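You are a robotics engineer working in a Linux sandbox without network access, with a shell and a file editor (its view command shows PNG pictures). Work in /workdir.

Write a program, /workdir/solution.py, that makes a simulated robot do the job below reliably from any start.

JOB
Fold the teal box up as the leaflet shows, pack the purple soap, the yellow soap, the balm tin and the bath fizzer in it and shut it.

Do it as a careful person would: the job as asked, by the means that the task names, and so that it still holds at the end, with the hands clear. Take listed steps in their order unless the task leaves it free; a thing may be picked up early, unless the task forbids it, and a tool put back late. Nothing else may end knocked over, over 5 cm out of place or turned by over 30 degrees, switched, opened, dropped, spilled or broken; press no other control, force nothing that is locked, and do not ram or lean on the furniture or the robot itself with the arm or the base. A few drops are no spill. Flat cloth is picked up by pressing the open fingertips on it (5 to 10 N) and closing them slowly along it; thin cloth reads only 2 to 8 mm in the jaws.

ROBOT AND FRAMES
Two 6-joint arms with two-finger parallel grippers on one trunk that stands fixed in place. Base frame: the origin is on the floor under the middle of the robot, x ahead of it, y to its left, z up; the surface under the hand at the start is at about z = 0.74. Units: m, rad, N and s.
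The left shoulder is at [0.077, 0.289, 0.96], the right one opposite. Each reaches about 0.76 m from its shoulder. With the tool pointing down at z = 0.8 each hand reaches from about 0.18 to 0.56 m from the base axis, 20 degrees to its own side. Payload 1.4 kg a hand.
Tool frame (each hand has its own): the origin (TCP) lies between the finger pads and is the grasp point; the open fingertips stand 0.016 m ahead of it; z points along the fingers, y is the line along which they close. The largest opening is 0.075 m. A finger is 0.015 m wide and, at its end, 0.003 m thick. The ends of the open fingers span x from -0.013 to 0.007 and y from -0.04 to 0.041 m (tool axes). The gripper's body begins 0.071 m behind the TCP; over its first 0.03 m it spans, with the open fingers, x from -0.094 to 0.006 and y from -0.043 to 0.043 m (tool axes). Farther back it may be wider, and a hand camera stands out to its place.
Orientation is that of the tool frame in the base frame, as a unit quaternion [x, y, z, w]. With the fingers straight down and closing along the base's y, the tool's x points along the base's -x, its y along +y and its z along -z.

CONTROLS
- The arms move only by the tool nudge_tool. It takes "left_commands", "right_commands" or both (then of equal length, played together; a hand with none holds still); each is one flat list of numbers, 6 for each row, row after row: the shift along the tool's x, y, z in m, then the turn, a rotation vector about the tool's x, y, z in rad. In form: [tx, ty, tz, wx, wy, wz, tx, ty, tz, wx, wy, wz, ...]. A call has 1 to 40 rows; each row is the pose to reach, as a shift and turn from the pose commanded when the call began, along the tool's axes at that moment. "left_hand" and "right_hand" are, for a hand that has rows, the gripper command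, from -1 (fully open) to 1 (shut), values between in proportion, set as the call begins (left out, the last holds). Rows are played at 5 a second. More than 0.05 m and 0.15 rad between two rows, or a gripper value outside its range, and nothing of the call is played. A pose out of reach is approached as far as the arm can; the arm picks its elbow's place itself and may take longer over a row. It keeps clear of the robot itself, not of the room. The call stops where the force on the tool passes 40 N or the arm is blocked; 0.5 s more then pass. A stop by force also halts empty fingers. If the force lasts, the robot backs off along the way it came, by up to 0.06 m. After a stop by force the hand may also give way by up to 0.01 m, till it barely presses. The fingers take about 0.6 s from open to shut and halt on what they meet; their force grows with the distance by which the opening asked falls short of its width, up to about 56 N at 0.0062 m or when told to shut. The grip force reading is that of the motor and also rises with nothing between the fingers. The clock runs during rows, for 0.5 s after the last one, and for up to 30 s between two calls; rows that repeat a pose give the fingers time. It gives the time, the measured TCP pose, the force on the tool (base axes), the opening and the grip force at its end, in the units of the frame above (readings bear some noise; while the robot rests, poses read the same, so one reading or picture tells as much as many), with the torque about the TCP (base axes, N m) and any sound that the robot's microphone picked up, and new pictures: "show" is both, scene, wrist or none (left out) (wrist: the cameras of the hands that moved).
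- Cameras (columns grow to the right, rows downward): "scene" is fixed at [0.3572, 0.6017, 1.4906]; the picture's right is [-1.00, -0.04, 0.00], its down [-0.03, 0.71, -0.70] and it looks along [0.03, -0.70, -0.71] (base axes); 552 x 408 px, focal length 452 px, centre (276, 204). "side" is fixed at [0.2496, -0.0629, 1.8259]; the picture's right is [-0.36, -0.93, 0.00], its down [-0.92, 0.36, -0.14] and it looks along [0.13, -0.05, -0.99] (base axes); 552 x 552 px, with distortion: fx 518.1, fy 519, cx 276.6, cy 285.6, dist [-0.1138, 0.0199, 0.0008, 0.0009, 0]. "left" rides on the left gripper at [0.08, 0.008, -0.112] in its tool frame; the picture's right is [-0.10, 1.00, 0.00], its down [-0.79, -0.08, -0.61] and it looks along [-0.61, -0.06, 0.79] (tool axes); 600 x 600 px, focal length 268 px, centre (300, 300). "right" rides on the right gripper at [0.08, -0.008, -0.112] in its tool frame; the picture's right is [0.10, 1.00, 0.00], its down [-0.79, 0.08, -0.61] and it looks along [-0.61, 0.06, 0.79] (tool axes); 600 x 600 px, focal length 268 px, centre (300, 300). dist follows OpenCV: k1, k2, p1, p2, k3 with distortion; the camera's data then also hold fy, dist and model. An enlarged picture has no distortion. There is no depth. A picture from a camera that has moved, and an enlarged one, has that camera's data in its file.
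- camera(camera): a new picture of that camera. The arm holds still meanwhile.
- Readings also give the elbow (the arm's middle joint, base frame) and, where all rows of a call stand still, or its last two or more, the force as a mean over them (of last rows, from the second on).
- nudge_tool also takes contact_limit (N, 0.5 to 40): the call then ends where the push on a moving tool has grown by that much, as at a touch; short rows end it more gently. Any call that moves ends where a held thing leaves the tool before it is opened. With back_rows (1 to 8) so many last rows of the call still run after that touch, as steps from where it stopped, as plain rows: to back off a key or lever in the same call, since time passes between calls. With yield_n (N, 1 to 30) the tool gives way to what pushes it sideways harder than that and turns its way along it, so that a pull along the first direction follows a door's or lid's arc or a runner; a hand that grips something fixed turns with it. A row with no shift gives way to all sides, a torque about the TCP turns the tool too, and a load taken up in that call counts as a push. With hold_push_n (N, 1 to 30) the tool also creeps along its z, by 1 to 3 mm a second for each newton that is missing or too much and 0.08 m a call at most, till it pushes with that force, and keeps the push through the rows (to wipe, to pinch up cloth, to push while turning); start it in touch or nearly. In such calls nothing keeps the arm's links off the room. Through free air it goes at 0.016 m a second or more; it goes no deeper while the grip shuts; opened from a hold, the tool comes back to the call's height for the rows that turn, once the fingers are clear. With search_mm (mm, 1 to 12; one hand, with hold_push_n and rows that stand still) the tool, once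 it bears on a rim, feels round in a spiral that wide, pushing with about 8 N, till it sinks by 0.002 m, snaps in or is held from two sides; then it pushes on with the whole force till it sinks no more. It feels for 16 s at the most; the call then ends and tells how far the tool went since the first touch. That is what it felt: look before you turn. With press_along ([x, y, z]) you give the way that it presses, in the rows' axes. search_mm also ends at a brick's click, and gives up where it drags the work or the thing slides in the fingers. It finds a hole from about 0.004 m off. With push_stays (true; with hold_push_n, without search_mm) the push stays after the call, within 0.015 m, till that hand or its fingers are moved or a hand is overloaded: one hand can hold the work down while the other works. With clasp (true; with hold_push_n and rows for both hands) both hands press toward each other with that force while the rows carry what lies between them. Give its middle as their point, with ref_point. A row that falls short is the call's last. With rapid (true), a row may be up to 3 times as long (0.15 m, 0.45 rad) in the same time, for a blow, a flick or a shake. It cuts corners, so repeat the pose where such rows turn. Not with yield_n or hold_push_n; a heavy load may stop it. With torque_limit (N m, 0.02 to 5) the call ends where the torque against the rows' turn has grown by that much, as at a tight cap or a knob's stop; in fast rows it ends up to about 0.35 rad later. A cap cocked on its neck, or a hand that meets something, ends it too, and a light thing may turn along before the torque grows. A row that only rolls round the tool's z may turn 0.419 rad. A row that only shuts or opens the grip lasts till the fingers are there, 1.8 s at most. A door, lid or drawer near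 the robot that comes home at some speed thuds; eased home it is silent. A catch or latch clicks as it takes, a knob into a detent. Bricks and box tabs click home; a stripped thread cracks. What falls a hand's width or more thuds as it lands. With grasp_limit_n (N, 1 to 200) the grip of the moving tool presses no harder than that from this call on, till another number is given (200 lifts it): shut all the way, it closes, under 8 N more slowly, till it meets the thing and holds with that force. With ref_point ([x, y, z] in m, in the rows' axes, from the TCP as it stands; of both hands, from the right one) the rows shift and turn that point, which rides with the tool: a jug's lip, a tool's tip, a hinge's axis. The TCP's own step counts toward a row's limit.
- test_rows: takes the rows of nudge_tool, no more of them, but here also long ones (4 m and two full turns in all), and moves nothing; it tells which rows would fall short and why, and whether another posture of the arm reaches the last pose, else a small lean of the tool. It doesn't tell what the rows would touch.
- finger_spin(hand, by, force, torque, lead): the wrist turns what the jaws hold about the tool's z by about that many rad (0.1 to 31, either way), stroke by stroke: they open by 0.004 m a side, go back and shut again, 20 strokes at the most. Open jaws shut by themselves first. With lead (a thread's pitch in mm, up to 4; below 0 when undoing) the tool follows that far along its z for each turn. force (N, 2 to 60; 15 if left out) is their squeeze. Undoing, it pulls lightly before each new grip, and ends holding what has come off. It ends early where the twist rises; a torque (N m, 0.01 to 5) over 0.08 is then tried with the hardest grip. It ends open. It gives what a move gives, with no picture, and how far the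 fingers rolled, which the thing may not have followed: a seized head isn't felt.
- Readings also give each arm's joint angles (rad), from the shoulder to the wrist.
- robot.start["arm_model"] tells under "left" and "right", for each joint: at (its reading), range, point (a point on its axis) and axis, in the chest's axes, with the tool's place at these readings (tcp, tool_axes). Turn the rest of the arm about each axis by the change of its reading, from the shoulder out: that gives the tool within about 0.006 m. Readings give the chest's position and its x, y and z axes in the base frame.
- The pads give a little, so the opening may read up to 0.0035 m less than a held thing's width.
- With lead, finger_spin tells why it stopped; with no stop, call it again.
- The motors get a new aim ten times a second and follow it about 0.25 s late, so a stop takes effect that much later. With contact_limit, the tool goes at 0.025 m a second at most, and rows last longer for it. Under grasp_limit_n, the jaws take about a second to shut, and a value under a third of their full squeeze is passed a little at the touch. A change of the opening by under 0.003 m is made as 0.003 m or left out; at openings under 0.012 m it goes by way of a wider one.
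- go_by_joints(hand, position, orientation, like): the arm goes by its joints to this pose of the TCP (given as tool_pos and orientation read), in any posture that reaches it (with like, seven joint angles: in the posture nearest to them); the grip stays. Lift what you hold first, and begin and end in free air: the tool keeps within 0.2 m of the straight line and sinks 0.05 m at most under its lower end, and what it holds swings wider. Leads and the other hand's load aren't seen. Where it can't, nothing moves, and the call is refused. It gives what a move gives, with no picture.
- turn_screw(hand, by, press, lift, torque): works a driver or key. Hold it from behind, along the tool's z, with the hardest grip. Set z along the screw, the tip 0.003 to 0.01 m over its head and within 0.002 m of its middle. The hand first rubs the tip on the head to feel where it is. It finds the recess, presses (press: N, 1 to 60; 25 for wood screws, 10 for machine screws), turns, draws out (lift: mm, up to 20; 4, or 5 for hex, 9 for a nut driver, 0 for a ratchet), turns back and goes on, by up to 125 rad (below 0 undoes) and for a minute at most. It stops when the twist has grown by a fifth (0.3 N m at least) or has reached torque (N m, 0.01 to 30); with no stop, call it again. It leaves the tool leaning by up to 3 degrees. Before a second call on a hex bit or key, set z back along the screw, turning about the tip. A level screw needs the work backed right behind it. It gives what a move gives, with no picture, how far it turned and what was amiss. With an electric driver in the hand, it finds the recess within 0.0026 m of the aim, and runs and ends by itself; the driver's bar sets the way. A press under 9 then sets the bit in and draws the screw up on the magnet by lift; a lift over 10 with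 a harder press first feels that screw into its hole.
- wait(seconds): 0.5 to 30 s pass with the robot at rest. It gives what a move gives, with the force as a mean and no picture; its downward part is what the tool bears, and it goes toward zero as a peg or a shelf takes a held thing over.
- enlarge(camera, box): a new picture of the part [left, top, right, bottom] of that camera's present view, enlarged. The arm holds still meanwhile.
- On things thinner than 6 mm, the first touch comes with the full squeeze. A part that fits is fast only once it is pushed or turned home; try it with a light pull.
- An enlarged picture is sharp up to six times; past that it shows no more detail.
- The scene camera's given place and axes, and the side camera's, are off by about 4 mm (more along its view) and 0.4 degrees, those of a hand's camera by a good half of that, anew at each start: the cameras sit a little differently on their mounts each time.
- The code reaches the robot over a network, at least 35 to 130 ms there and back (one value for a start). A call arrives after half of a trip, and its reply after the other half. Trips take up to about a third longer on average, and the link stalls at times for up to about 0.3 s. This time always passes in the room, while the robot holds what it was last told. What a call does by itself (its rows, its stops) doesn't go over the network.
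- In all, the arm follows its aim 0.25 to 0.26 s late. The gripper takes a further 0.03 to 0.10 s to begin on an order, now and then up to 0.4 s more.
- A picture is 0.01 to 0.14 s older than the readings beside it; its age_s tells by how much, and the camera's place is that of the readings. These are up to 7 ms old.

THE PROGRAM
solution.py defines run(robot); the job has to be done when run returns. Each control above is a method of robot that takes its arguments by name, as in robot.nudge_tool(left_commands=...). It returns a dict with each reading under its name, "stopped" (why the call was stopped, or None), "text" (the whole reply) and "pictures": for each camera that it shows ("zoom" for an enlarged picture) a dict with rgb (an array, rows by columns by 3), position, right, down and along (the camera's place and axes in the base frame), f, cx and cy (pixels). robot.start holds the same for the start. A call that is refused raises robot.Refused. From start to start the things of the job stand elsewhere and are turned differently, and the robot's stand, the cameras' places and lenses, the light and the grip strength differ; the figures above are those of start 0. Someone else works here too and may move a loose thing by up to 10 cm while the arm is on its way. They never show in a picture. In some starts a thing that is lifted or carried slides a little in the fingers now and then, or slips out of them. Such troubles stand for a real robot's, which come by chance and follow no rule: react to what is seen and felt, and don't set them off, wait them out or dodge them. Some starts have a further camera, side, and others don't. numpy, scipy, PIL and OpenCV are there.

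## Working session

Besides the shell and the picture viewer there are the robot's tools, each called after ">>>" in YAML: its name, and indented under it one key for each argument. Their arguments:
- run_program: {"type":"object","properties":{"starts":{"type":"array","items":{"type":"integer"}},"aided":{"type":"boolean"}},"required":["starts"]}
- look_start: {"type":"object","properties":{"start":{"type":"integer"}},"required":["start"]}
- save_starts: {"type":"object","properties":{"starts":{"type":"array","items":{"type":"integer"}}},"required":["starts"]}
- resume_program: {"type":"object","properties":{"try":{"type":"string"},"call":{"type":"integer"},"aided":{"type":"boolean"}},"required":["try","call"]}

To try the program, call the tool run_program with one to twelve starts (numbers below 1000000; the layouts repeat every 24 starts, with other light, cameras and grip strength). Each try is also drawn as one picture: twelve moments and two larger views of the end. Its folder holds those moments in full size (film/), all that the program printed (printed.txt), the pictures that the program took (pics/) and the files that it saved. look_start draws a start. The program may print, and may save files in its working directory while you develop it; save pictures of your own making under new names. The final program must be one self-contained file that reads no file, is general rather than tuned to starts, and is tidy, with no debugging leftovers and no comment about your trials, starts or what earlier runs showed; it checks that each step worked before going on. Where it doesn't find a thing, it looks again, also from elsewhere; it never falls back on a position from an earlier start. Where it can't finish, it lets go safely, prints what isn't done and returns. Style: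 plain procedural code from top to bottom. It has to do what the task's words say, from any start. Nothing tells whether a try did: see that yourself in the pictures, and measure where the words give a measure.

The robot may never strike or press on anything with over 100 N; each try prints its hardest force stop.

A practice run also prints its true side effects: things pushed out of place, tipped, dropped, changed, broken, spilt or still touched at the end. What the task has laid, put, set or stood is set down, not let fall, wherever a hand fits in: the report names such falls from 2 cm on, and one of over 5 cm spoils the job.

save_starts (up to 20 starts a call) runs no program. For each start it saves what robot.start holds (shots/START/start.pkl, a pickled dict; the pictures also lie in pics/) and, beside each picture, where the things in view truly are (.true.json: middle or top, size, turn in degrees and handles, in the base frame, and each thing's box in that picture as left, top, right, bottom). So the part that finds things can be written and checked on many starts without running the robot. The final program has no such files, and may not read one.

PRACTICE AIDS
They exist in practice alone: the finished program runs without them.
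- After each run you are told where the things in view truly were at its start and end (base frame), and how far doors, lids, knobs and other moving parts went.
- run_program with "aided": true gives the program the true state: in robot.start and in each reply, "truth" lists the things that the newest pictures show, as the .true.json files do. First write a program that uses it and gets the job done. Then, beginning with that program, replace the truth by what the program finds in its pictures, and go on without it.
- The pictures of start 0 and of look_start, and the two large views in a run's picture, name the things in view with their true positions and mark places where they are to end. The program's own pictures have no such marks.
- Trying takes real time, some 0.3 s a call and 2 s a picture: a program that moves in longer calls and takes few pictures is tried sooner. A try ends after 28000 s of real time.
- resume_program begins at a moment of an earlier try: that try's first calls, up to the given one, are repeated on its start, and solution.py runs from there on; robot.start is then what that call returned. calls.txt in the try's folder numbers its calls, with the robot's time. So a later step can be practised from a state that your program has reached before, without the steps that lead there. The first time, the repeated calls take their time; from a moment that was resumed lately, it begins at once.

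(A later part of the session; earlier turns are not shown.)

```bash
cd /workdir && for s in 0 1 3 4 7; do echo "=== $s"; awk '/checkpoint crease_front/{p=1} p' runs/068_start$s/log.txt | head -32 | cut -c1-200; done
```

```text
=== 0
393 == checkpoint crease_front call 249
395 found [ 0.3783 -0.0586  1.5919] {'front': 8, 'top': 8}
406 gripped 0.002 fw=50.1 wt=3.1 iw=1.7 [0.0265 0.0362]
411 bent fw=44.5 wt=43.0 iw=11.0
419 found [ 0.3782 -0.0581  1.5914] {'front': 23, 'top': 20}
419 top fw=24.7 iw=1.4 lbe=81.8 lfe=86.0 ls=78.9 rfe=88.9 wt=19.4 [[0.374, -0.06, 0.742], 1.0, 0]
419 == checkpoint crease_top call 270
421 found [ 0.3781 -0.0582  1.5914] {'front': 24, 'top': 18, 'inner': 2}
431 over 0.046 fw=92.2 wt=44.3 iw=13.8 ls=78.9 rs=79.6 lfe=100.1 rfe=101.1 [-0.0312  0.0604] [ 0.3  1.1 -6.8]
432 (-0.035, 12) 0.046 fw=91.9 wt=41.4 iw=36.2 ls=79.5 rs=79.6 lfe=99.2 rfe=99.8 [-0.034   0.0519] [-0.1 -0.9 -8.7]
433 (-0.035, 16) 0.046 fw=90.5 wt=37.6 iw=77.5 ls=82.0 rs=82.1 lfe=93.5 rfe=93.5 [-0.0305  0.0359] [-0.5 -3.4 -9.7]
434 (-0.032, 4) 0.046 fw=86.4 wt=40.4 iw=78.3 ls=82.4 rs=82.4 lfe=88.9 rfe=88.9 [-0.027   0.0366] [ 0.2 -2.6 -5.7]
435 (-0.029, 4) 0.046 fw=86.4 wt=40.5 iw=78.3 ls=82.4 rs=82.4 lfe=88.9 rfe=88.9 [-0.0269  0.0366] [-0.  -2.7 -4.6]
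437 (-0.032, 8) 0.036 fw=87.2 wt=40.1 iw=85.9 ls=82.8 rs=82.8 lfe=89.1 rfe=89.1 [-0.0255  0.0338] [ 0.2 -2.4 -8.1]
438 (-0.032, 11) 0.036 fw=87.8 wt=39.8 iw=91.1 ls=83.2 rs=83.2 lfe=89.4 rfe=89.4 [-0.0251  0.0311] [  0.   -2.4 -11. ]
438 (-0.032, 14) 0.036 fw=88.2 wt=38.9 iw=99.0 ls=83.8 rs=83.8 lfe=89.3 rfe=89.3 [-0.0312  0.0187] [-0.1 -4.5 -8.2]
442 down 0.036 fw=88.5 wt=39.2 iw=105.6 ls=85.2 rs=85.1 lfe=89.3 rfe=89.3 [-0.0281  0.0017] [ 0.2 -2.4 -0.3]
445 pinched 0.009 fw=90.7 wt=56.5 iw=122.6 ls=87.2 rs=87.2 lfe=89.9 rfe=89.9 [-0.0097  0.0007] [-0.  -0.7  3.8]
449 seated 0.009 fw=90.6 wt=59.6 iw=119.7 ls=87.6 rs=87.6 lfe=90.0 rfe=90.0 [-0.0096 -0.0016] [  0.3  -0.6 -15.9]
460 pressed 0.0 fw=8.6 wt=37.0 iw=94.6 ls=80.4 rs=79.8 lfe=86.6 rfe=88.5 [0.0038 0.0009] [-0.4 -0.7 -3. ]
462 !!FAILED lock_front [] the tabs did not click home
467 found [ 0.3797 -0.0596  1.6004] {'front': 24, 'top': 41, 'inner': 60}
477 over 0.046 fw=21.7 wt=35.8 iw=86.7 ls=80.4 rs=79.8 lfe=86.6 rfe=88.5 [-0.0304  0.0508] [-0.1  0.3 -1.8]
478 (-0.035, 12) 0.046 fw=2.9 wt=38.2 iw=94.4 ls=80.4 rs=79.8 lfe=86.6 rfe=88.5 [-0.0185  0.0262] [-0.8  0.6 -2.3]
480 (-0.032, 4) 0.046 fw=-0.0 wt=43.6 iw=109.7 ls=80.4 rs=79.8 lfe=86.6 rfe=88.5 [-0.0234  0.0206] [ 0.2  1.7 -2.7]
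480 (-0.029, 4) 0.046 fw=-0.0 wt=47.1 iw=120.9 ls=80.4 rs=79.8 lfe=86.6 rfe=88.5 [-0.0259  0.017 ] [ 0.1  1.5 -2.9]
482 (-0.032, 8) 0.036 fw=-0.0 wt=51.2 iw=131.5 ls=80.4 rs=79.8 lfe=86.6 rfe=88.5 [-0.0205  0.0058] [-0.4  2.3 -3.9]
485 down 0.036 fw=14.9 wt=49.1 iw=128.9 ls=80.1 rs=79.8 lfe=86.6 rfe=88.5 [-0.0365  0.0089] [ 1.1  1.  -2.8]
488 pinched 0.0 fw=14.7 wt=32.1 iw=73.5 ls=80.0 rs=79.8 lfe=86.6 rfe=88.0 [-0.0023  0.0068] [0.4 0.4 0.4]
491 seated 0.0 fw=2.2 wt=32.1 iw=73.4 ls=79.9 rs=83.3 lfe=86.6 rfe=87.1 [ 0.0016 -0.0013] [  0.1  -0.2 -13.1]
501 pressed 0.0 fw=2.9 wt=29.6 iw=70.8 ls=79.9 rs=79.0 lfe=86.6 rfe=87.3 [0.009  0.0007] [-0.5 -0.3 -2.5]
504 !!FAILED lock_front [] the tabs did not click home
=== 1
398 == checkpoint crease_front call 251
399 found [ 0.3812 -0.0593  1.5921] {'front': 8, 'top': 6}
411 gripped 0.002 fw=52.2 wt=2.4 iw=0.6 [0.0253 0.0345]
416 bent fw=49.0 wt=43.9 iw=5.2
423 found [ 0.3808 -0.0586  1.5918] {'front': 23, 'top': 23}
423 top fw=26.4 iw=1.4 lbe=83.6 lfe=86.7 ls=78.1 rfe=88.1 wt=20.1 [[0.378, -0.056, 0.742], 1.0, 0]
423 == checkpoint crease_top call 272
425 found [ 0.3805 -0.0585  1.5917] {'front': 23, 'top': 20, 'inner': 4}
435 over 0.046 fw=92.3 wt=42.3 iw=14.8 ls=78.4 rs=79.4 lfe=99.9 rfe=101.3 [-0.0307  0.061 ] [ 0.4  1.4 -7.4]
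437 (-0.035, 12) 0.046 fw=92.0 wt=39.8 iw=38.0 ls=79.2 rs=79.4 lfe=99.1 rfe=99.6 [-0.0339  0.0514] [ 0.1 -0.4 -8.5]
438 (-0.035, 16) 0.046 fw=91.4 wt=33.1 iw=69.7 ls=80.8 rs=81.0 lfe=96.2 rfe=96.8 [-0.0318  0.0394] [ -0.1  -2.5 -11.8]
439 (-0.032, 4) 0.046 fw=85.4 wt=38.3 iw=71.0 ls=81.2 rs=81.3 lfe=88.6 rfe=88.8 [-0.0272  0.0407] [ 0.3 -1.6 -5.9]
440 (-0.029, 4) 0.046 fw=85.1 wt=38.3 iw=70.5 ls=81.2 rs=81.2 lfe=88.5 rfe=88.5 [-0.0271  0.0411] [ 0.4 -1.3 -5.1]
442 (-0.032, 8) 0.036 fw=86.7 wt=40.4 iw=79.7 ls=82.4 rs=82.4 lfe=88.9 rfe=88.9 [-0.027   0.0354] [ 0.  -1.4 -6.2]
443 (-0.032, 11) 0.036 fw=88.3 wt=38.7 iw=87.6 ls=82.8 rs=82.8 lfe=90.2 rfe=90.2 [-0.0258  0.031 ] [  0.1  -1.4 -10. ]
444 (-0.032, 14) 0.036 fw=88.0 wt=38.1 iw=96.8 ls=83.4 rs=83.4 lfe=89.2 rfe=89.2 [-0.0303  0.0215] [  0.3  -2.8 -10.2]
448 down 0.036 fw=87.0 wt=34.8 iw=96.9 ls=84.2 rs=84.2 lfe=89.1 rfe=89.1 [-0.034   0.0042] [ 1.6 -3.8  2.7]
450 pinched 0.03 fw=89.7 wt=14.0 iw=124.6 ls=85.0 rs=85.0 lfe=89.5 rfe=89.5 [-0.0278  0.0007] [ 0.1 -1.5  5. ]
454 seated 0.031 fw=88.4 wt=25.0 iw=115.0 ls=85.6 rs=85.6 lfe=89.4 rfe=89.4 [-0.0298 -0.0031] [  0.8  -0.5 -15.1]
466 pressed 0.009 fw=90.6 wt=60.4 iw=119.0 ls=87.6 rs=87.6 lfe=90.0 rfe=90.0 [-0.0036  0.0079] [-0.8  0.4 -7.2]
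469 !!FAILED lock_front [] the tabs did not click home
474 found [ 0.3872 -0.0634  1.6044] {'front': 44, 'top': 52, 'inner': 59}
484 over 0.046 fw=43.1 wt=34.9 iw=81.0 ls=80.0 rs=79.6 lfe=87.3 rfe=86.0 [-0.0282  0.0518] [ 0.2  1.  -2.6]
486 (-0.035, 12) 0.046 fw=15.7 wt=38.4 iw=93.1 ls=80.0 rs=81.3 lfe=87.3 rfe=79.8 [-0.0154  0.0292] [-0.9  2.  -4. ]
487 (-0.032, 4) 0.046 fw=16.4 wt=47.6 iw=109.3 ls=80.0 rs=80.2 lfe=87.7 rfe=87.7 [-0.021   0.0251] [ 0.   3.9 -3.5]
488 (-0.029, 4) 0.046 fw=13.5 wt=51.0 iw=116.9 ls=80.0 rs=79.6 lfe=87.4 rfe=87.9 [-0.0256  0.023 ] [-0.1  4.  -3.3]
490 (-0.032, 8) 0.036 fw=29.3 wt=46.5 iw=116.1 ls=79.3 rs=79.0 lfe=94.5 rfe=94.5 [-0.0441  0.0117] [ 0.3  0.  -1.1]
494 down 0.036 fw=11.2 wt=38.9 iw=103.6 ls=78.6 rs=78.3 lfe=87.3 rfe=88.7 [-0.0334  0.007 ] [ 1.5 -0.6 -2.3]
496 pinched 0.0 fw=25.9 wt=32.4 iw=74.9 ls=78.6 rs=78.3 lfe=87.3 rfe=88.7 [-0.0045  0.008 ] [ 0.7 -0.2 -0.6]
500 seated 0.0 fw=21.4 wt=32.0 iw=72.3 ls=78.6 rs=84.0 lfe=87.3 rfe=86.5 [-0.0007 -0.0018] [  0.7  -0.1 -12.9]
510 pressed 0.0 fw=19.7 wt=27.6 iw=65.1 ls=78.6 rs=79.3 lfe=87.3 rfe=87.2 [0.0067 0.0018] [-0.4  0.  -4.2]
513 !!FAILED lock_front [] the tabs did not click home
=== 3
420 == checkpoint crease_front call 265
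422 found [ 0.3797 -0.0582  1.6039] {'front': 8, 'top': 10}
434 gripped 0.002 fw=49.4 wt=3.6 iw=2.2 [0.0264 0.0355]
439 bent fw=45.0 wt=47.9 iw=6.3
446 found [ 0.3796 -0.0569  1.6052] {'front': 21, 'top': 25}
446 top fw=25.4 iw=1.4 lbe=81.7 lfe=84.1 ls=78.8 rfe=86.5 wt=22.2 [[0.375, -0.059, 0.742], 1.0, 0]
446 == checkpoint crease_top call 286
448 found [ 0.3796 -0.0569  1.6051] {'front': 21, 'top': 21, 'inner': 5}
458 over 0.046 fw=92.2 wt=43.4 iw=16.0 ls=78.8 rs=79.6 lfe=100.0 rfe=101.3 [-0.0309  0.0619] [-0.1  1.3 -7.1]
459 (-0.035, 12) 0.046 fw=91.9 wt=41.1 iw=38.5 ls=79.6 rs=79.6 lfe=99.1 rfe=99.6 [-0.0334  0.0528] [-0.6 -0.4 -8.4]
461 (-0.035, 16) 0.046 fw=91.0 wt=38.3 iw=77.6 ls=82.2 rs=82.3 lfe=94.1 rfe=94.1 [-0.0297  0.0362] [ -0.8  -2.6 -10.2]
462 (-0.032, 4) 0.046 fw=86.6 wt=41.4 iw=79.0 ls=82.5 rs=82.5 lfe=88.9 rfe=88.9 [-0.0269  0.037 ] [ 0.2 -1.5 -5.8]
463 (-0.029, 4) 0.046 fw=86.6 wt=41.4 iw=78.6 ls=82.5 rs=82.5 lfe=88.9 rfe=88.9 [-0.027   0.0373] [ 0.2 -1.2 -5. ]
464 (-0.032, 8) 0.036 fw=87.8 wt=41.8 iw=82.4 ls=82.9 rs=82.9 lfe=90.0 rfe=90.0 [-0.027   0.0347] [-0.1 -0.8 -7.6]
465 (-0.032, 11) 0.036 fw=90.0 wt=40.7 iw=87.7 ls=83.4 rs=83.4 lfe=92.2 rfe=92.2 [-0.0274  0.0315] [ -0.3  -0.9 -10.2]
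466 (-0.032, 14) 0.037 fw=88.2 wt=38.3 iw=101.3 ls=84.2 rs=84.2 lfe=89.3 rfe=89.3 [-0.0311  0.0102] [-0.5 -3.5 -3.9]
470 down 0.035 fw=87.8 wt=29.4 iw=105.6 ls=84.4 rs=84.4 lfe=89.2 rfe=89.2 [-0.0312  0.0105] [ 0.2 -1.9 -2. ]
473 pinched 0.024 fw=90.3 wt=27.2 iw=126.1 ls=85.8 rs=85.8 lfe=89.7 rfe=89.7 [-0.024  0.004] [ 0.4 -1.3  3.2]
477 seated 0.018 fw=90.4 wt=43.7 iw=122.2 ls=86.9 rs=86.9 lfe=89.8 rfe=89.8 [-0.0172  0.    ] [ -0.1  -0.4 -15. ]
484 !!STOP 323 stopped in row 9 (right hand): the force on the tool passed its limit at 40 N (the readings are from after the stop); the commanded pose is now the measured one []
487 !!FAILED lock_front [] a move was cut short
493 found [ 0.3809 -0.0593  1.6153] {'front': 88, 'top': 23, 'inner': 12}
503 over 0.046 fw=38.8 wt=26.5 iw=90.9 ls=80.1 rs=80.0 lfe=83.1 rfe=86.7 [-0.0284  0.0518] [-0.2  1.  -2.4]
505 (-0.035, 12) 0.046 fw=10.3 wt=23.8 iw=81.8 ls=80.0 rs=79.9 lfe=79.3 rfe=86.7 [-0.0189  0.0268] [-0.6  1.2 -2.1]
506 (-0.032, 4) 0.046 fw=25.3 wt=21.5 iw=71.5 ls=80.0 rs=79.9 lfe=79.3 rfe=86.6 [-0.0312  0.0177] [0.3 0.3 0.1]
507 (-0.029, 4) 0.046 fw=25.3 wt=21.5 iw=71.5 ls=80.0 rs=81.2 lfe=79.3 rfe=84.8 [-0.0237  0.0076] [ 0.2  0.  -0.1]
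508 (-0.032, 8) 0.036 fw=24.1 wt=21.5 iw=71.4 ls=80.0 rs=83.1 lfe=79.3 rfe=86.7 [-0.0205  0.0045] [-0.   1.1 -8.1]
512 down 0.036 fw=29.1 wt=21.5 iw=71.4 ls=80.0 rs=79.7 lfe=79.3 rfe=86.2 [-0.0359  0.0083] [ 0.3  0.3 -1. ]
514 pinched 0.004 fw=68.8 wt=18.6 iw=1.4 ls=77.9 rs=79.6 lfe=83.7 rfe=84.3 [-0.0304  0.0301] [ 0.3 -3.  -9.4]
518 seated 0.01 fw=48.3 wt=37.2 iw=17.4 ls=77.9 rs=79.6 lfe=83.7 rfe=84.3 [-0.0224  0.0233] [ -1.1   0.8 -15. ]
528 pressed 0.002 fw=-0.1 wt=14.3 iw=78.2 ls=77.9 rs=79.6 lfe=83.7 rfe=84.3 [-0.0163  0.0223] [ -1.2   0.2 -13.7]
531 !!FAILED lock_front [] the tabs did not click home
=== 4
467 == checkpoint crease_front call 293
468 found [ 0.376  -0.0575  1.59  ] {'front': 11, 'top': 6}
479 gripped 0.002 fw=51.4 wt=2.8 iw=0.9 [0.0254 0.0364]
485 bent fw=44.4 wt=43.5 iw=10.5
492 found [ 0.3759 -0.0573  1.5906] {'front': 25, 'top': 20}
492 top fw=25.0 iw=1.4 lbe=83.2 lfe=84.3 ls=78.9 rfe=89.9 wt=19.7 [[0.373, -0.063, 0.742], 0.0, 0]
492 == checkpoint crease_top call 314
494 found [ 0.379  -0.0578  1.5963] {'front': 23, 'top': 20, 'inner': 3}
503 over 0.046 fw=92.2 wt=43.3 iw=14.7 ls=78.7 rs=78.8 lfe=99.8 rfe=100.2 [-0.0327  0.0619] [-0.1  0.6 -7.2]
505 (-0.035, 12) 0.046 fw=91.9 wt=38.3 iw=41.6 ls=79.1 rs=79.2 lfe=98.4 rfe=98.6 [-0.0352  0.0523] [-0.4 -1.8 -8.4]
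506 (-0.035, 16) 0.046 fw=88.3 wt=35.8 iw=83.7 ls=81.8 rs=81.9 lfe=90.3 rfe=90.4 [-0.0293  0.0355] [-1.1 -4.3 -9.3]
507 (-0.032, 4) 0.046 fw=87.1 wt=35.9 iw=85.5 ls=82.2 rs=82.2 lfe=89.0 rfe=89.0 [-0.0283  0.0356] [-0.2 -4.  -4.8]
508 (-0.029, 4) 0.046 fw=87.1 wt=36.1 iw=85.9 ls=82.3 rs=82.3 lfe=89.0 rfe=89.0 [-0.028   0.0352] [-0.4 -4.5 -3.6]
509 (-0.032, 8) 0.036 fw=87.7 wt=35.7 iw=92.0 ls=82.7 rs=82.7 lfe=89.1 rfe=89.1 [-0.0245  0.0333] [-0.7 -4.3 -8. ]
510 (-0.032, 11) 0.036 fw=88.0 wt=36.3 iw=96.1 ls=83.2 rs=83.2 lfe=89.2 rfe=89.2 [-0.024   0.0314] [ -0.8  -4.3 -11. ]
512 (-0.032, 14) 0.037 fw=88.3 wt=39.0 iw=102.0 ls=84.1 rs=84.1 lfe=89.3 rfe=89.3 [-0.0234  0.0262] [ -1.   -4.8 -12.4]
515 down 0.036 fw=87.1 wt=34.7 iw=101.3 ls=85.1 rs=85.1 lfe=89.1 rfe=89.1 [-0.0327  0.0067] [ 0.6 -3.6  1.3]
518 pinched 0.016 fw=90.6 wt=41.4 iw=126.5 ls=86.7 rs=86.7 lfe=89.8 rfe=89.8 [-0.0155  0.001 ] [ 0.4 -0.6  3.9]
523 seated 0.011 fw=90.6 wt=56.1 iw=120.6 ls=87.4 rs=87.4 lfe=89.9 rfe=89.9 [-0.0096 -0.0001] [ -0.2  -0.9 -16. ]
531 !!STOP 351 stopped in row 10 (right hand): the force on the tool passed its limit at 41 N (the readings are from after the stop); the commanded pose is now the measured one []
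533 !!FAILED lock_front [] a move was cut short
540 found [ 0.377  -0.0652  1.5975] {'front': 83, 'top': 31, 'inner': 14}
550 over 0.046 fw=41.8 wt=31.9 iw=77.8 ls=80.6 rs=78.9 lfe=84.9 rfe=90.5 [-0.027   0.0517] [-0.4  1.  -2.4]
551 (-0.035, 12) 0.046 fw=14.5 wt=31.8 iw=77.7 ls=80.6 rs=78.9 lfe=84.8 rfe=90.5 [-0.0197  0.0271] [-0.3  0.8 -2.3]
552 (-0.032, 4) 0.046 fw=29.2 wt=29.7 iw=70.5 ls=80.6 rs=78.9 lfe=84.8 rfe=90.4 [-0.0286  0.0177] [0.3 0.3 0.1]
553 (-0.029, 4) 0.046 fw=30.7 wt=29.0 iw=70.4 ls=80.6 rs=78.9 lfe=84.8 rfe=90.4 [-0.0234  0.0086] [ 0.1  0.1 -0.2]
554 (-0.032, 8) 0.036 fw=30.1 wt=29.0 iw=70.4 ls=80.6 rs=78.9 lfe=84.8 rfe=90.4 [-0.0194  0.0033] [-0.3  0.9 -7.1]
558 down 0.036 fw=35.6 wt=29.0 iw=70.4 ls=80.6 rs=78.9 lfe=84.7 rfe=90.3 [-0.036   0.0095] [-0.1  0.3 -0.1]
560 pinched 0.002 fw=84.4 wt=2.7 iw=1.5 ls=79.9 rs=78.3 lfe=88.3 rfe=89.3 [-0.024   0.0265] [ 0.  -2.4 -8.1]
564 seated 0.004 fw=85.3 wt=6.5 iw=2.3 ls=79.9 rs=78.3 lfe=88.5 rfe=89.3 [-0.0251  0.0211] [ -1.3  -1.  -13.9]
574 pressed 0.002 fw=0.2 wt=16.7 iw=75.8 ls=79.9 rs=78.3 lfe=84.8 rfe=89.3 [-0.0162  0.0185] [ -1.2  -0.5 -11.4]
577 !!FAILED lock_front [] the tabs did not click home
=== 7
419 == checkpoint crease_front call 256
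421 found [ 0.3759 -0.0582  1.5931] {'front': 9, 'top': 7}
433 gripped 0.002 fw=50.2 wt=3.2 iw=1.4 [0.025  0.0354]
438 bent fw=43.7 wt=47.0 iw=7.6
446 found [ 0.3758 -0.0562  1.5935] {'front': 22, 'top': 21}
446 top fw=24.8 iw=1.4 lbe=81.0 lfe=85.4 ls=79.0 rfe=88.6 wt=21.8 [[0.372, -0.056, 0.742], 1.0, 0]
446 == checkpoint crease_top call 277
448 found [ 0.3759 -0.0563  1.5935] {'front': 22, 'top': 19, 'inner': 3}
458 over 0.046 fw=92.2 wt=45.2 iw=14.3 ls=79.1 rs=79.6 lfe=100.1 rfe=101.1 [-0.03    0.0601] [ 0.3  1.3 -6.8]
460 (-0.035, 12) 0.046 fw=91.9 wt=42.4 iw=38.4 ls=79.8 rs=79.9 lfe=99.1 rfe=99.9 [-0.0326  0.0514] [ 0.  -0.4 -9. ]
461 (-0.035, 16) 0.046 fw=91.0 wt=40.3 iw=70.6 ls=82.2 rs=82.6 lfe=94.7 rfe=95.6 [-0.0306  0.0403] [  0.   -2.5 -12.4]
462 (-0.032, 4) 0.046 fw=86.8 wt=42.1 iw=78.9 ls=82.7 rs=82.7 lfe=89.2 rfe=89.2 [-0.0253  0.0373] [ 0.  -1.8 -4. ]
463 (-0.029, 4) 0.046 fw=86.4 wt=42.3 iw=77.5 ls=82.6 rs=82.6 lfe=88.9 rfe=88.9 [-0.0257  0.0378] [ 0.4 -1.3 -5.4]
465 (-0.032, 8) 0.036 fw=88.0 wt=42.3 iw=82.1 ls=83.0 rs=83.0 lfe=90.3 rfe=90.3 [-0.0262  0.0353] [ 0.1 -1.2 -7.9]
466 (-0.032, 11) 0.036 fw=89.3 wt=41.7 iw=88.7 ls=83.5 rs=83.5 lfe=91.4 rfe=91.4 [-0.0277  0.0313] [  0.3  -1.7 -10. ]
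467 (-0.032, 14) 0.036 fw=88.2 wt=41.7 iw=99.2 ls=84.2 rs=84.2 lfe=89.3 rfe=89.3 [-0.0306  0.0185] [ 0.  -3.9 -8. ]
471 down 0.036 fw=86.9 wt=38.4 iw=96.4 ls=84.9 rs=84.9 lfe=89.1 rfe=89.1 [-0.0326  0.0075] [ 1.2 -2.3  0.1]
473 pinched 0.019 fw=90.5 wt=37.5 iw=124.9 ls=86.4 rs=86.4 lfe=89.8 rfe=89.8 [-0.0198  0.002 ] [ 0.3 -1.1  3.6]
477 seated 0.015 fw=90.5 wt=47.9 iw=121.8 ls=87.1 rs=87.1 lfe=89.9 rfe=89.9 [-0.0157 -0.0004] [  0.7  -0.7 -15.8]
480 !!STOP 310 stopped in row 3 (right hand): the held thing left the tool; the commanded pose is now the measured one []
482 !!FAILED lock_front [] a move was cut short
488 found [ 0.377  -0.0537  1.5993] {'front': 83, 'top': 27, 'inner': 15}
498 over 0.046 fw=40.9 wt=28.8 iw=86.9 ls=80.3 rs=79.9 lfe=85.9 rfe=89.0 [-0.0286  0.052 ] [-0.1  0.9 -2.5]
500 (-0.035, 12) 0.046 fw=15.0 wt=26.0 iw=74.7 ls=80.3 rs=79.8 lfe=84.5 rfe=89.0 [-0.0201  0.0262] [ 0.   0.6 -2. ]
501 (-0.032, 4) 0.046 fw=28.0 wt=25.0 iw=70.5 ls=80.3 rs=79.8 lfe=84.5 rfe=88.9 [-0.0272  0.0174] [ 0.2  0.4 -0.4]
502 (-0.029, 4) 0.046 fw=29.4 wt=24.4 iw=70.4 ls=80.3 rs=79.8 lfe=84.5 rfe=88.9 [-0.0234  0.0081] [ 0.2  0.2 -0.3]
503 (-0.032, 8) 0.036 fw=32.4 wt=24.4 iw=70.4 ls=80.3 rs=79.8 lfe=84.5 rfe=88.9 [-0.0195  0.0048] [ 0.3  1.3 -8.4]
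507 down 0.036 fw=37.2 wt=24.4 iw=70.4 ls=80.3 rs=79.8 lfe=84.5 rfe=88.9 [-0.0352  0.0071] [ 0.1  0.4 -0.1]
509 pinched 0.002 fw=82.6 wt=5.3 iw=-0.3 ls=79.7 rs=79.7 lfe=87.8 rfe=88.8 [-0.0276  0.0269] [ 0.8 -3.  -7.9]
513 seated 0.006 fw=76.7 wt=12.0 iw=8.9 ls=79.6 rs=79.7 lfe=86.3 rfe=88.8 [-0.0267  0.0248] [ -0.1  -0.4 -16.3]
523 pressed 0.002 fw=0.1 wt=17.8 iw=74.8 ls=79.6 rs=79.7 lfe=85.9 rfe=88.7 [-0.0182  0.0191] [ -0.4  -0.5 -12.4]
526 !!FAILED lock_front [] the tabs did not click home
```

```bash
cd /workdir && for r in 035 036 037 038 039 040 041 042 043 044 045 046 047; do d=$(ls -d runs/${r}_* | head -1); echo "== $d"; grep -c . $d/log.txt; done; cat runs/047*/log.txt | cut -c1-200 | head -70
```

```text
== runs/035_start7
96
== runs/036_start7
17
== runs/037_start7
34
== runs/038_start7
30
== runs/039_start7
19
== runs/040_start7
17
== runs/041_start7
10
== runs/042_start7
== runs/043_start7
17
== runs/044_start7
14
== runs/045_start7
12
== runs/046_start7
52
== runs/047_start7
58
601 [ 0.3731 -0.0055  1.5796]
601 == checkpoint out call 474
604 [ 0.3711 -0.0067  1.5801] 2.794
611 tuck shut 0.067 11.8 [-0.0284 -0.0014] [ -0.4   0.1 -20.3] tuck=-0.0
613 tuck 2 0.066 9.9 [-0.0282 -0.0014] [ -0.1   1.7 -21.9] tuck=7.2
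614 tuck 8 0.065 12.6 [-0.029  -0.0012] [  0.1   1.5 -20.7] tuck=19.3
617 tuck 15 0.062 11.8 [-0.0286 -0.0002] [  0.3   1.  -20.8] tuck=34.0
621 [ 0.3715 -0.0076  1.5803] 12.733
628 tuck shut 0.071 6.5 [-0.0294 -0.0016] [ -0.4  -0.1 -20.2] tuck=13.4
631 tuck 6 0.063 6.8 [-0.0276 -0.0014] [  0.1   4.2 -20.8] tuck=28.2
633 tuck 13 0.055 9.6 [-0.0239 -0.0007] [  0.1   2.7 -20.1] tuck=42.9
635 tuck 20 0.05 0.1 [-0.0231 -0.0003] [  0.2   1.3 -19.5] tuck=52.5
636 tuck 26 0.052 0.0 [-0.0245  0.    ] [  0.2   0.5 -20.2] tuck=25.0
638 tuck 0.043 0.044 0.1 [-0.0239  0.0003] [  0.2   0.2 -20.4] tuck=25.0
639 tuck 0.034 0.032 0.0 [-0.0239  0.0002] [  0.2   0.  -20.4] tuck=25.0
641 tuck 0.026 0.026 0.0 [-0.0236  0.0003] [ -0.1  -0.3 -21.1] tuck=25.0
642 tuck 0.02 0.018 0.0 [-0.0235  0.0003] [ -0.1  -0.4 -21.2] tuck=25.0
651 tuck held 0.02 0.0 [-0.0237  0.0004] [ -0.1  -0.5 -21.4] tuck=25.0
655 tuck set 0.06 0.0 [-0.0308  0.0615] [-0. -0.  0.] tuck=25.1
655 24.693 [ 0.3716 -0.0086  1.5772]
659 [ 0.3736 -0.008   1.5786] 2.691
665 right wing shut 0.066 11.1 [-0.0361 -0.0018] [ -0.4   0.5 -20.1] rw=0.4
666 right wing 2 0.065 9.4 [-0.0364 -0.0021] [  0.6   0.6 -21.4] rw=8.2
668 right wing 8 0.064 12.3 [-0.0368 -0.0025] [  0.1   0.6 -20.8] rw=19.8
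670 right wing 15 0.061 10.9 [-0.0373 -0.0025] [ -0.5   0.6 -20.7] rw=33.4
675 [ 0.3726 -0.0082  1.5808] 6.436
683 right wing shut 0.062 16.1 [-0.0328 -0.0011] [ -0.4   0.6 -20.1] rw=10.7
685 right wing 6 0.061 7.0 [-0.0323 -0.0012] [  2.1   0.6 -21.6] rw=26.8
686 right wing 13 0.056 10.0 [-0.0323 -0.002 ] [  1.4   0.6 -20.4] rw=38.3
688 right wing 20 0.051 0.2 [-0.0326 -0.0023] [  0.3   0.4 -19.4] rw=48.8
690 right wing 26 0.051 0.1 [-0.0332 -0.003 ] [ -1.5   0.1 -17.9] rw=51.6
691 right wing 0.043 0.044 5.1 [-0.0297 -0.0027] [ -3.3  -0.1 -17. ] rw=46.1
692 right wing 0.034 0.041 6.5 [-0.0282 -0.0028] [ -4.5  -0.5 -15.9] rw=43.8
693 right wing 0.026 0.031 6.4 [-0.0246 -0.0023] [ -6.3  -0.6 -14.8] rw=35.7
695 right wing 0.02 0.029 15.3 [-0.0237 -0.0015] [ -6.8  -0.8 -14.5] rw=36.5
704 right wing held 0.029 14.5 [-0.0236 -0.0015] [ -7.   -0.8 -14.5] rw=36.5
708 right wing set 0.06 0.1 [-0.0315  0.0616] [-0.2 -0.1  0.7] rw=23.4
708 21.465 [ 0.3669 -0.0158  1.6492]
710 [ 0.364  -0.0159  1.6502] -0.588
717 left wing shut 0.064 13.1 [-0.0288 -0.0002] [ -0.2   0.9 -21.3] lw=0.0
719 left wing 2 0.063 10.2 [-0.0286 -0.0005] [ -1.1   0.5 -23.6] lw=9.0
721 left wing 8 0.063 13.6 [-0.0292 -0.0001] [ -1.    0.3 -22.4] lw=20.4
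723 left wing 15 0.061 11.9 [-0.0299  0.0002] [ -0.7   0.3 -22.2] lw=33.6
727 [ 0.3642 -0.0158  1.6499] 9.183
734 left wing shut 0.063 7.2 [-0.0279 -0.0003] [ -0.2   0.6 -21.1] lw=10.3
737 left wing 6 0.059 7.3 [-0.0262 -0.0001] [ -3.1  -0.1 -22.5] lw=27.2
738 left wing 13 0.054 10.0 [-0.0233  0.0001] [ -2.5   0.1 -21.9] lw=39.9
740 left wing 20 0.052 0.0 [-0.024   0.0003] [ -1.8   0.2 -21.9] lw=50.4
742 left wing 26 0.051 0.1 [-0.0242  0.0004] [ -1.4   0.3 -21.5] lw=23.3
743 left wing 0.043 0.044 0.0 [-0.0241  0.0003] [ -1.    0.3 -21.9] lw=23.3
744 left wing 0.034 0.035 0.1 [-0.0237  0.0004] [ -0.6   0.4 -21.8] lw=23.3
745 left wing 0.026 0.027 0.1 [-0.0232  0.0004] [ -0.3   0.5 -21.5] lw=23.3
746 left wing 0.02 0.019 0.0 [-0.0234  0.0003] [  0.    0.4 -21.7] lw=23.3
755 left wing held 0.019 0.1 [-0.0234  0.0003] [  0.    0.4 -21.7] lw=23.3
759 left wing set 0.059 0.1 [-0.0321  0.0616] [ 0.  -0.   0.2] lw=23.3
759 23.26 [ 0.3628 -0.0151  1.6553]
763  fw=89.3 iw=89.8 lbe=85.2 ls=89.1 lw=23.3 rbe=85.2 tuck=25.0 wt=89.3 [[0.365, -0.012, 0.741], 6.0, 0]
763 == checkpoint flaps call 616grep: runs/042_start7/log.txt: No such file or directory
```

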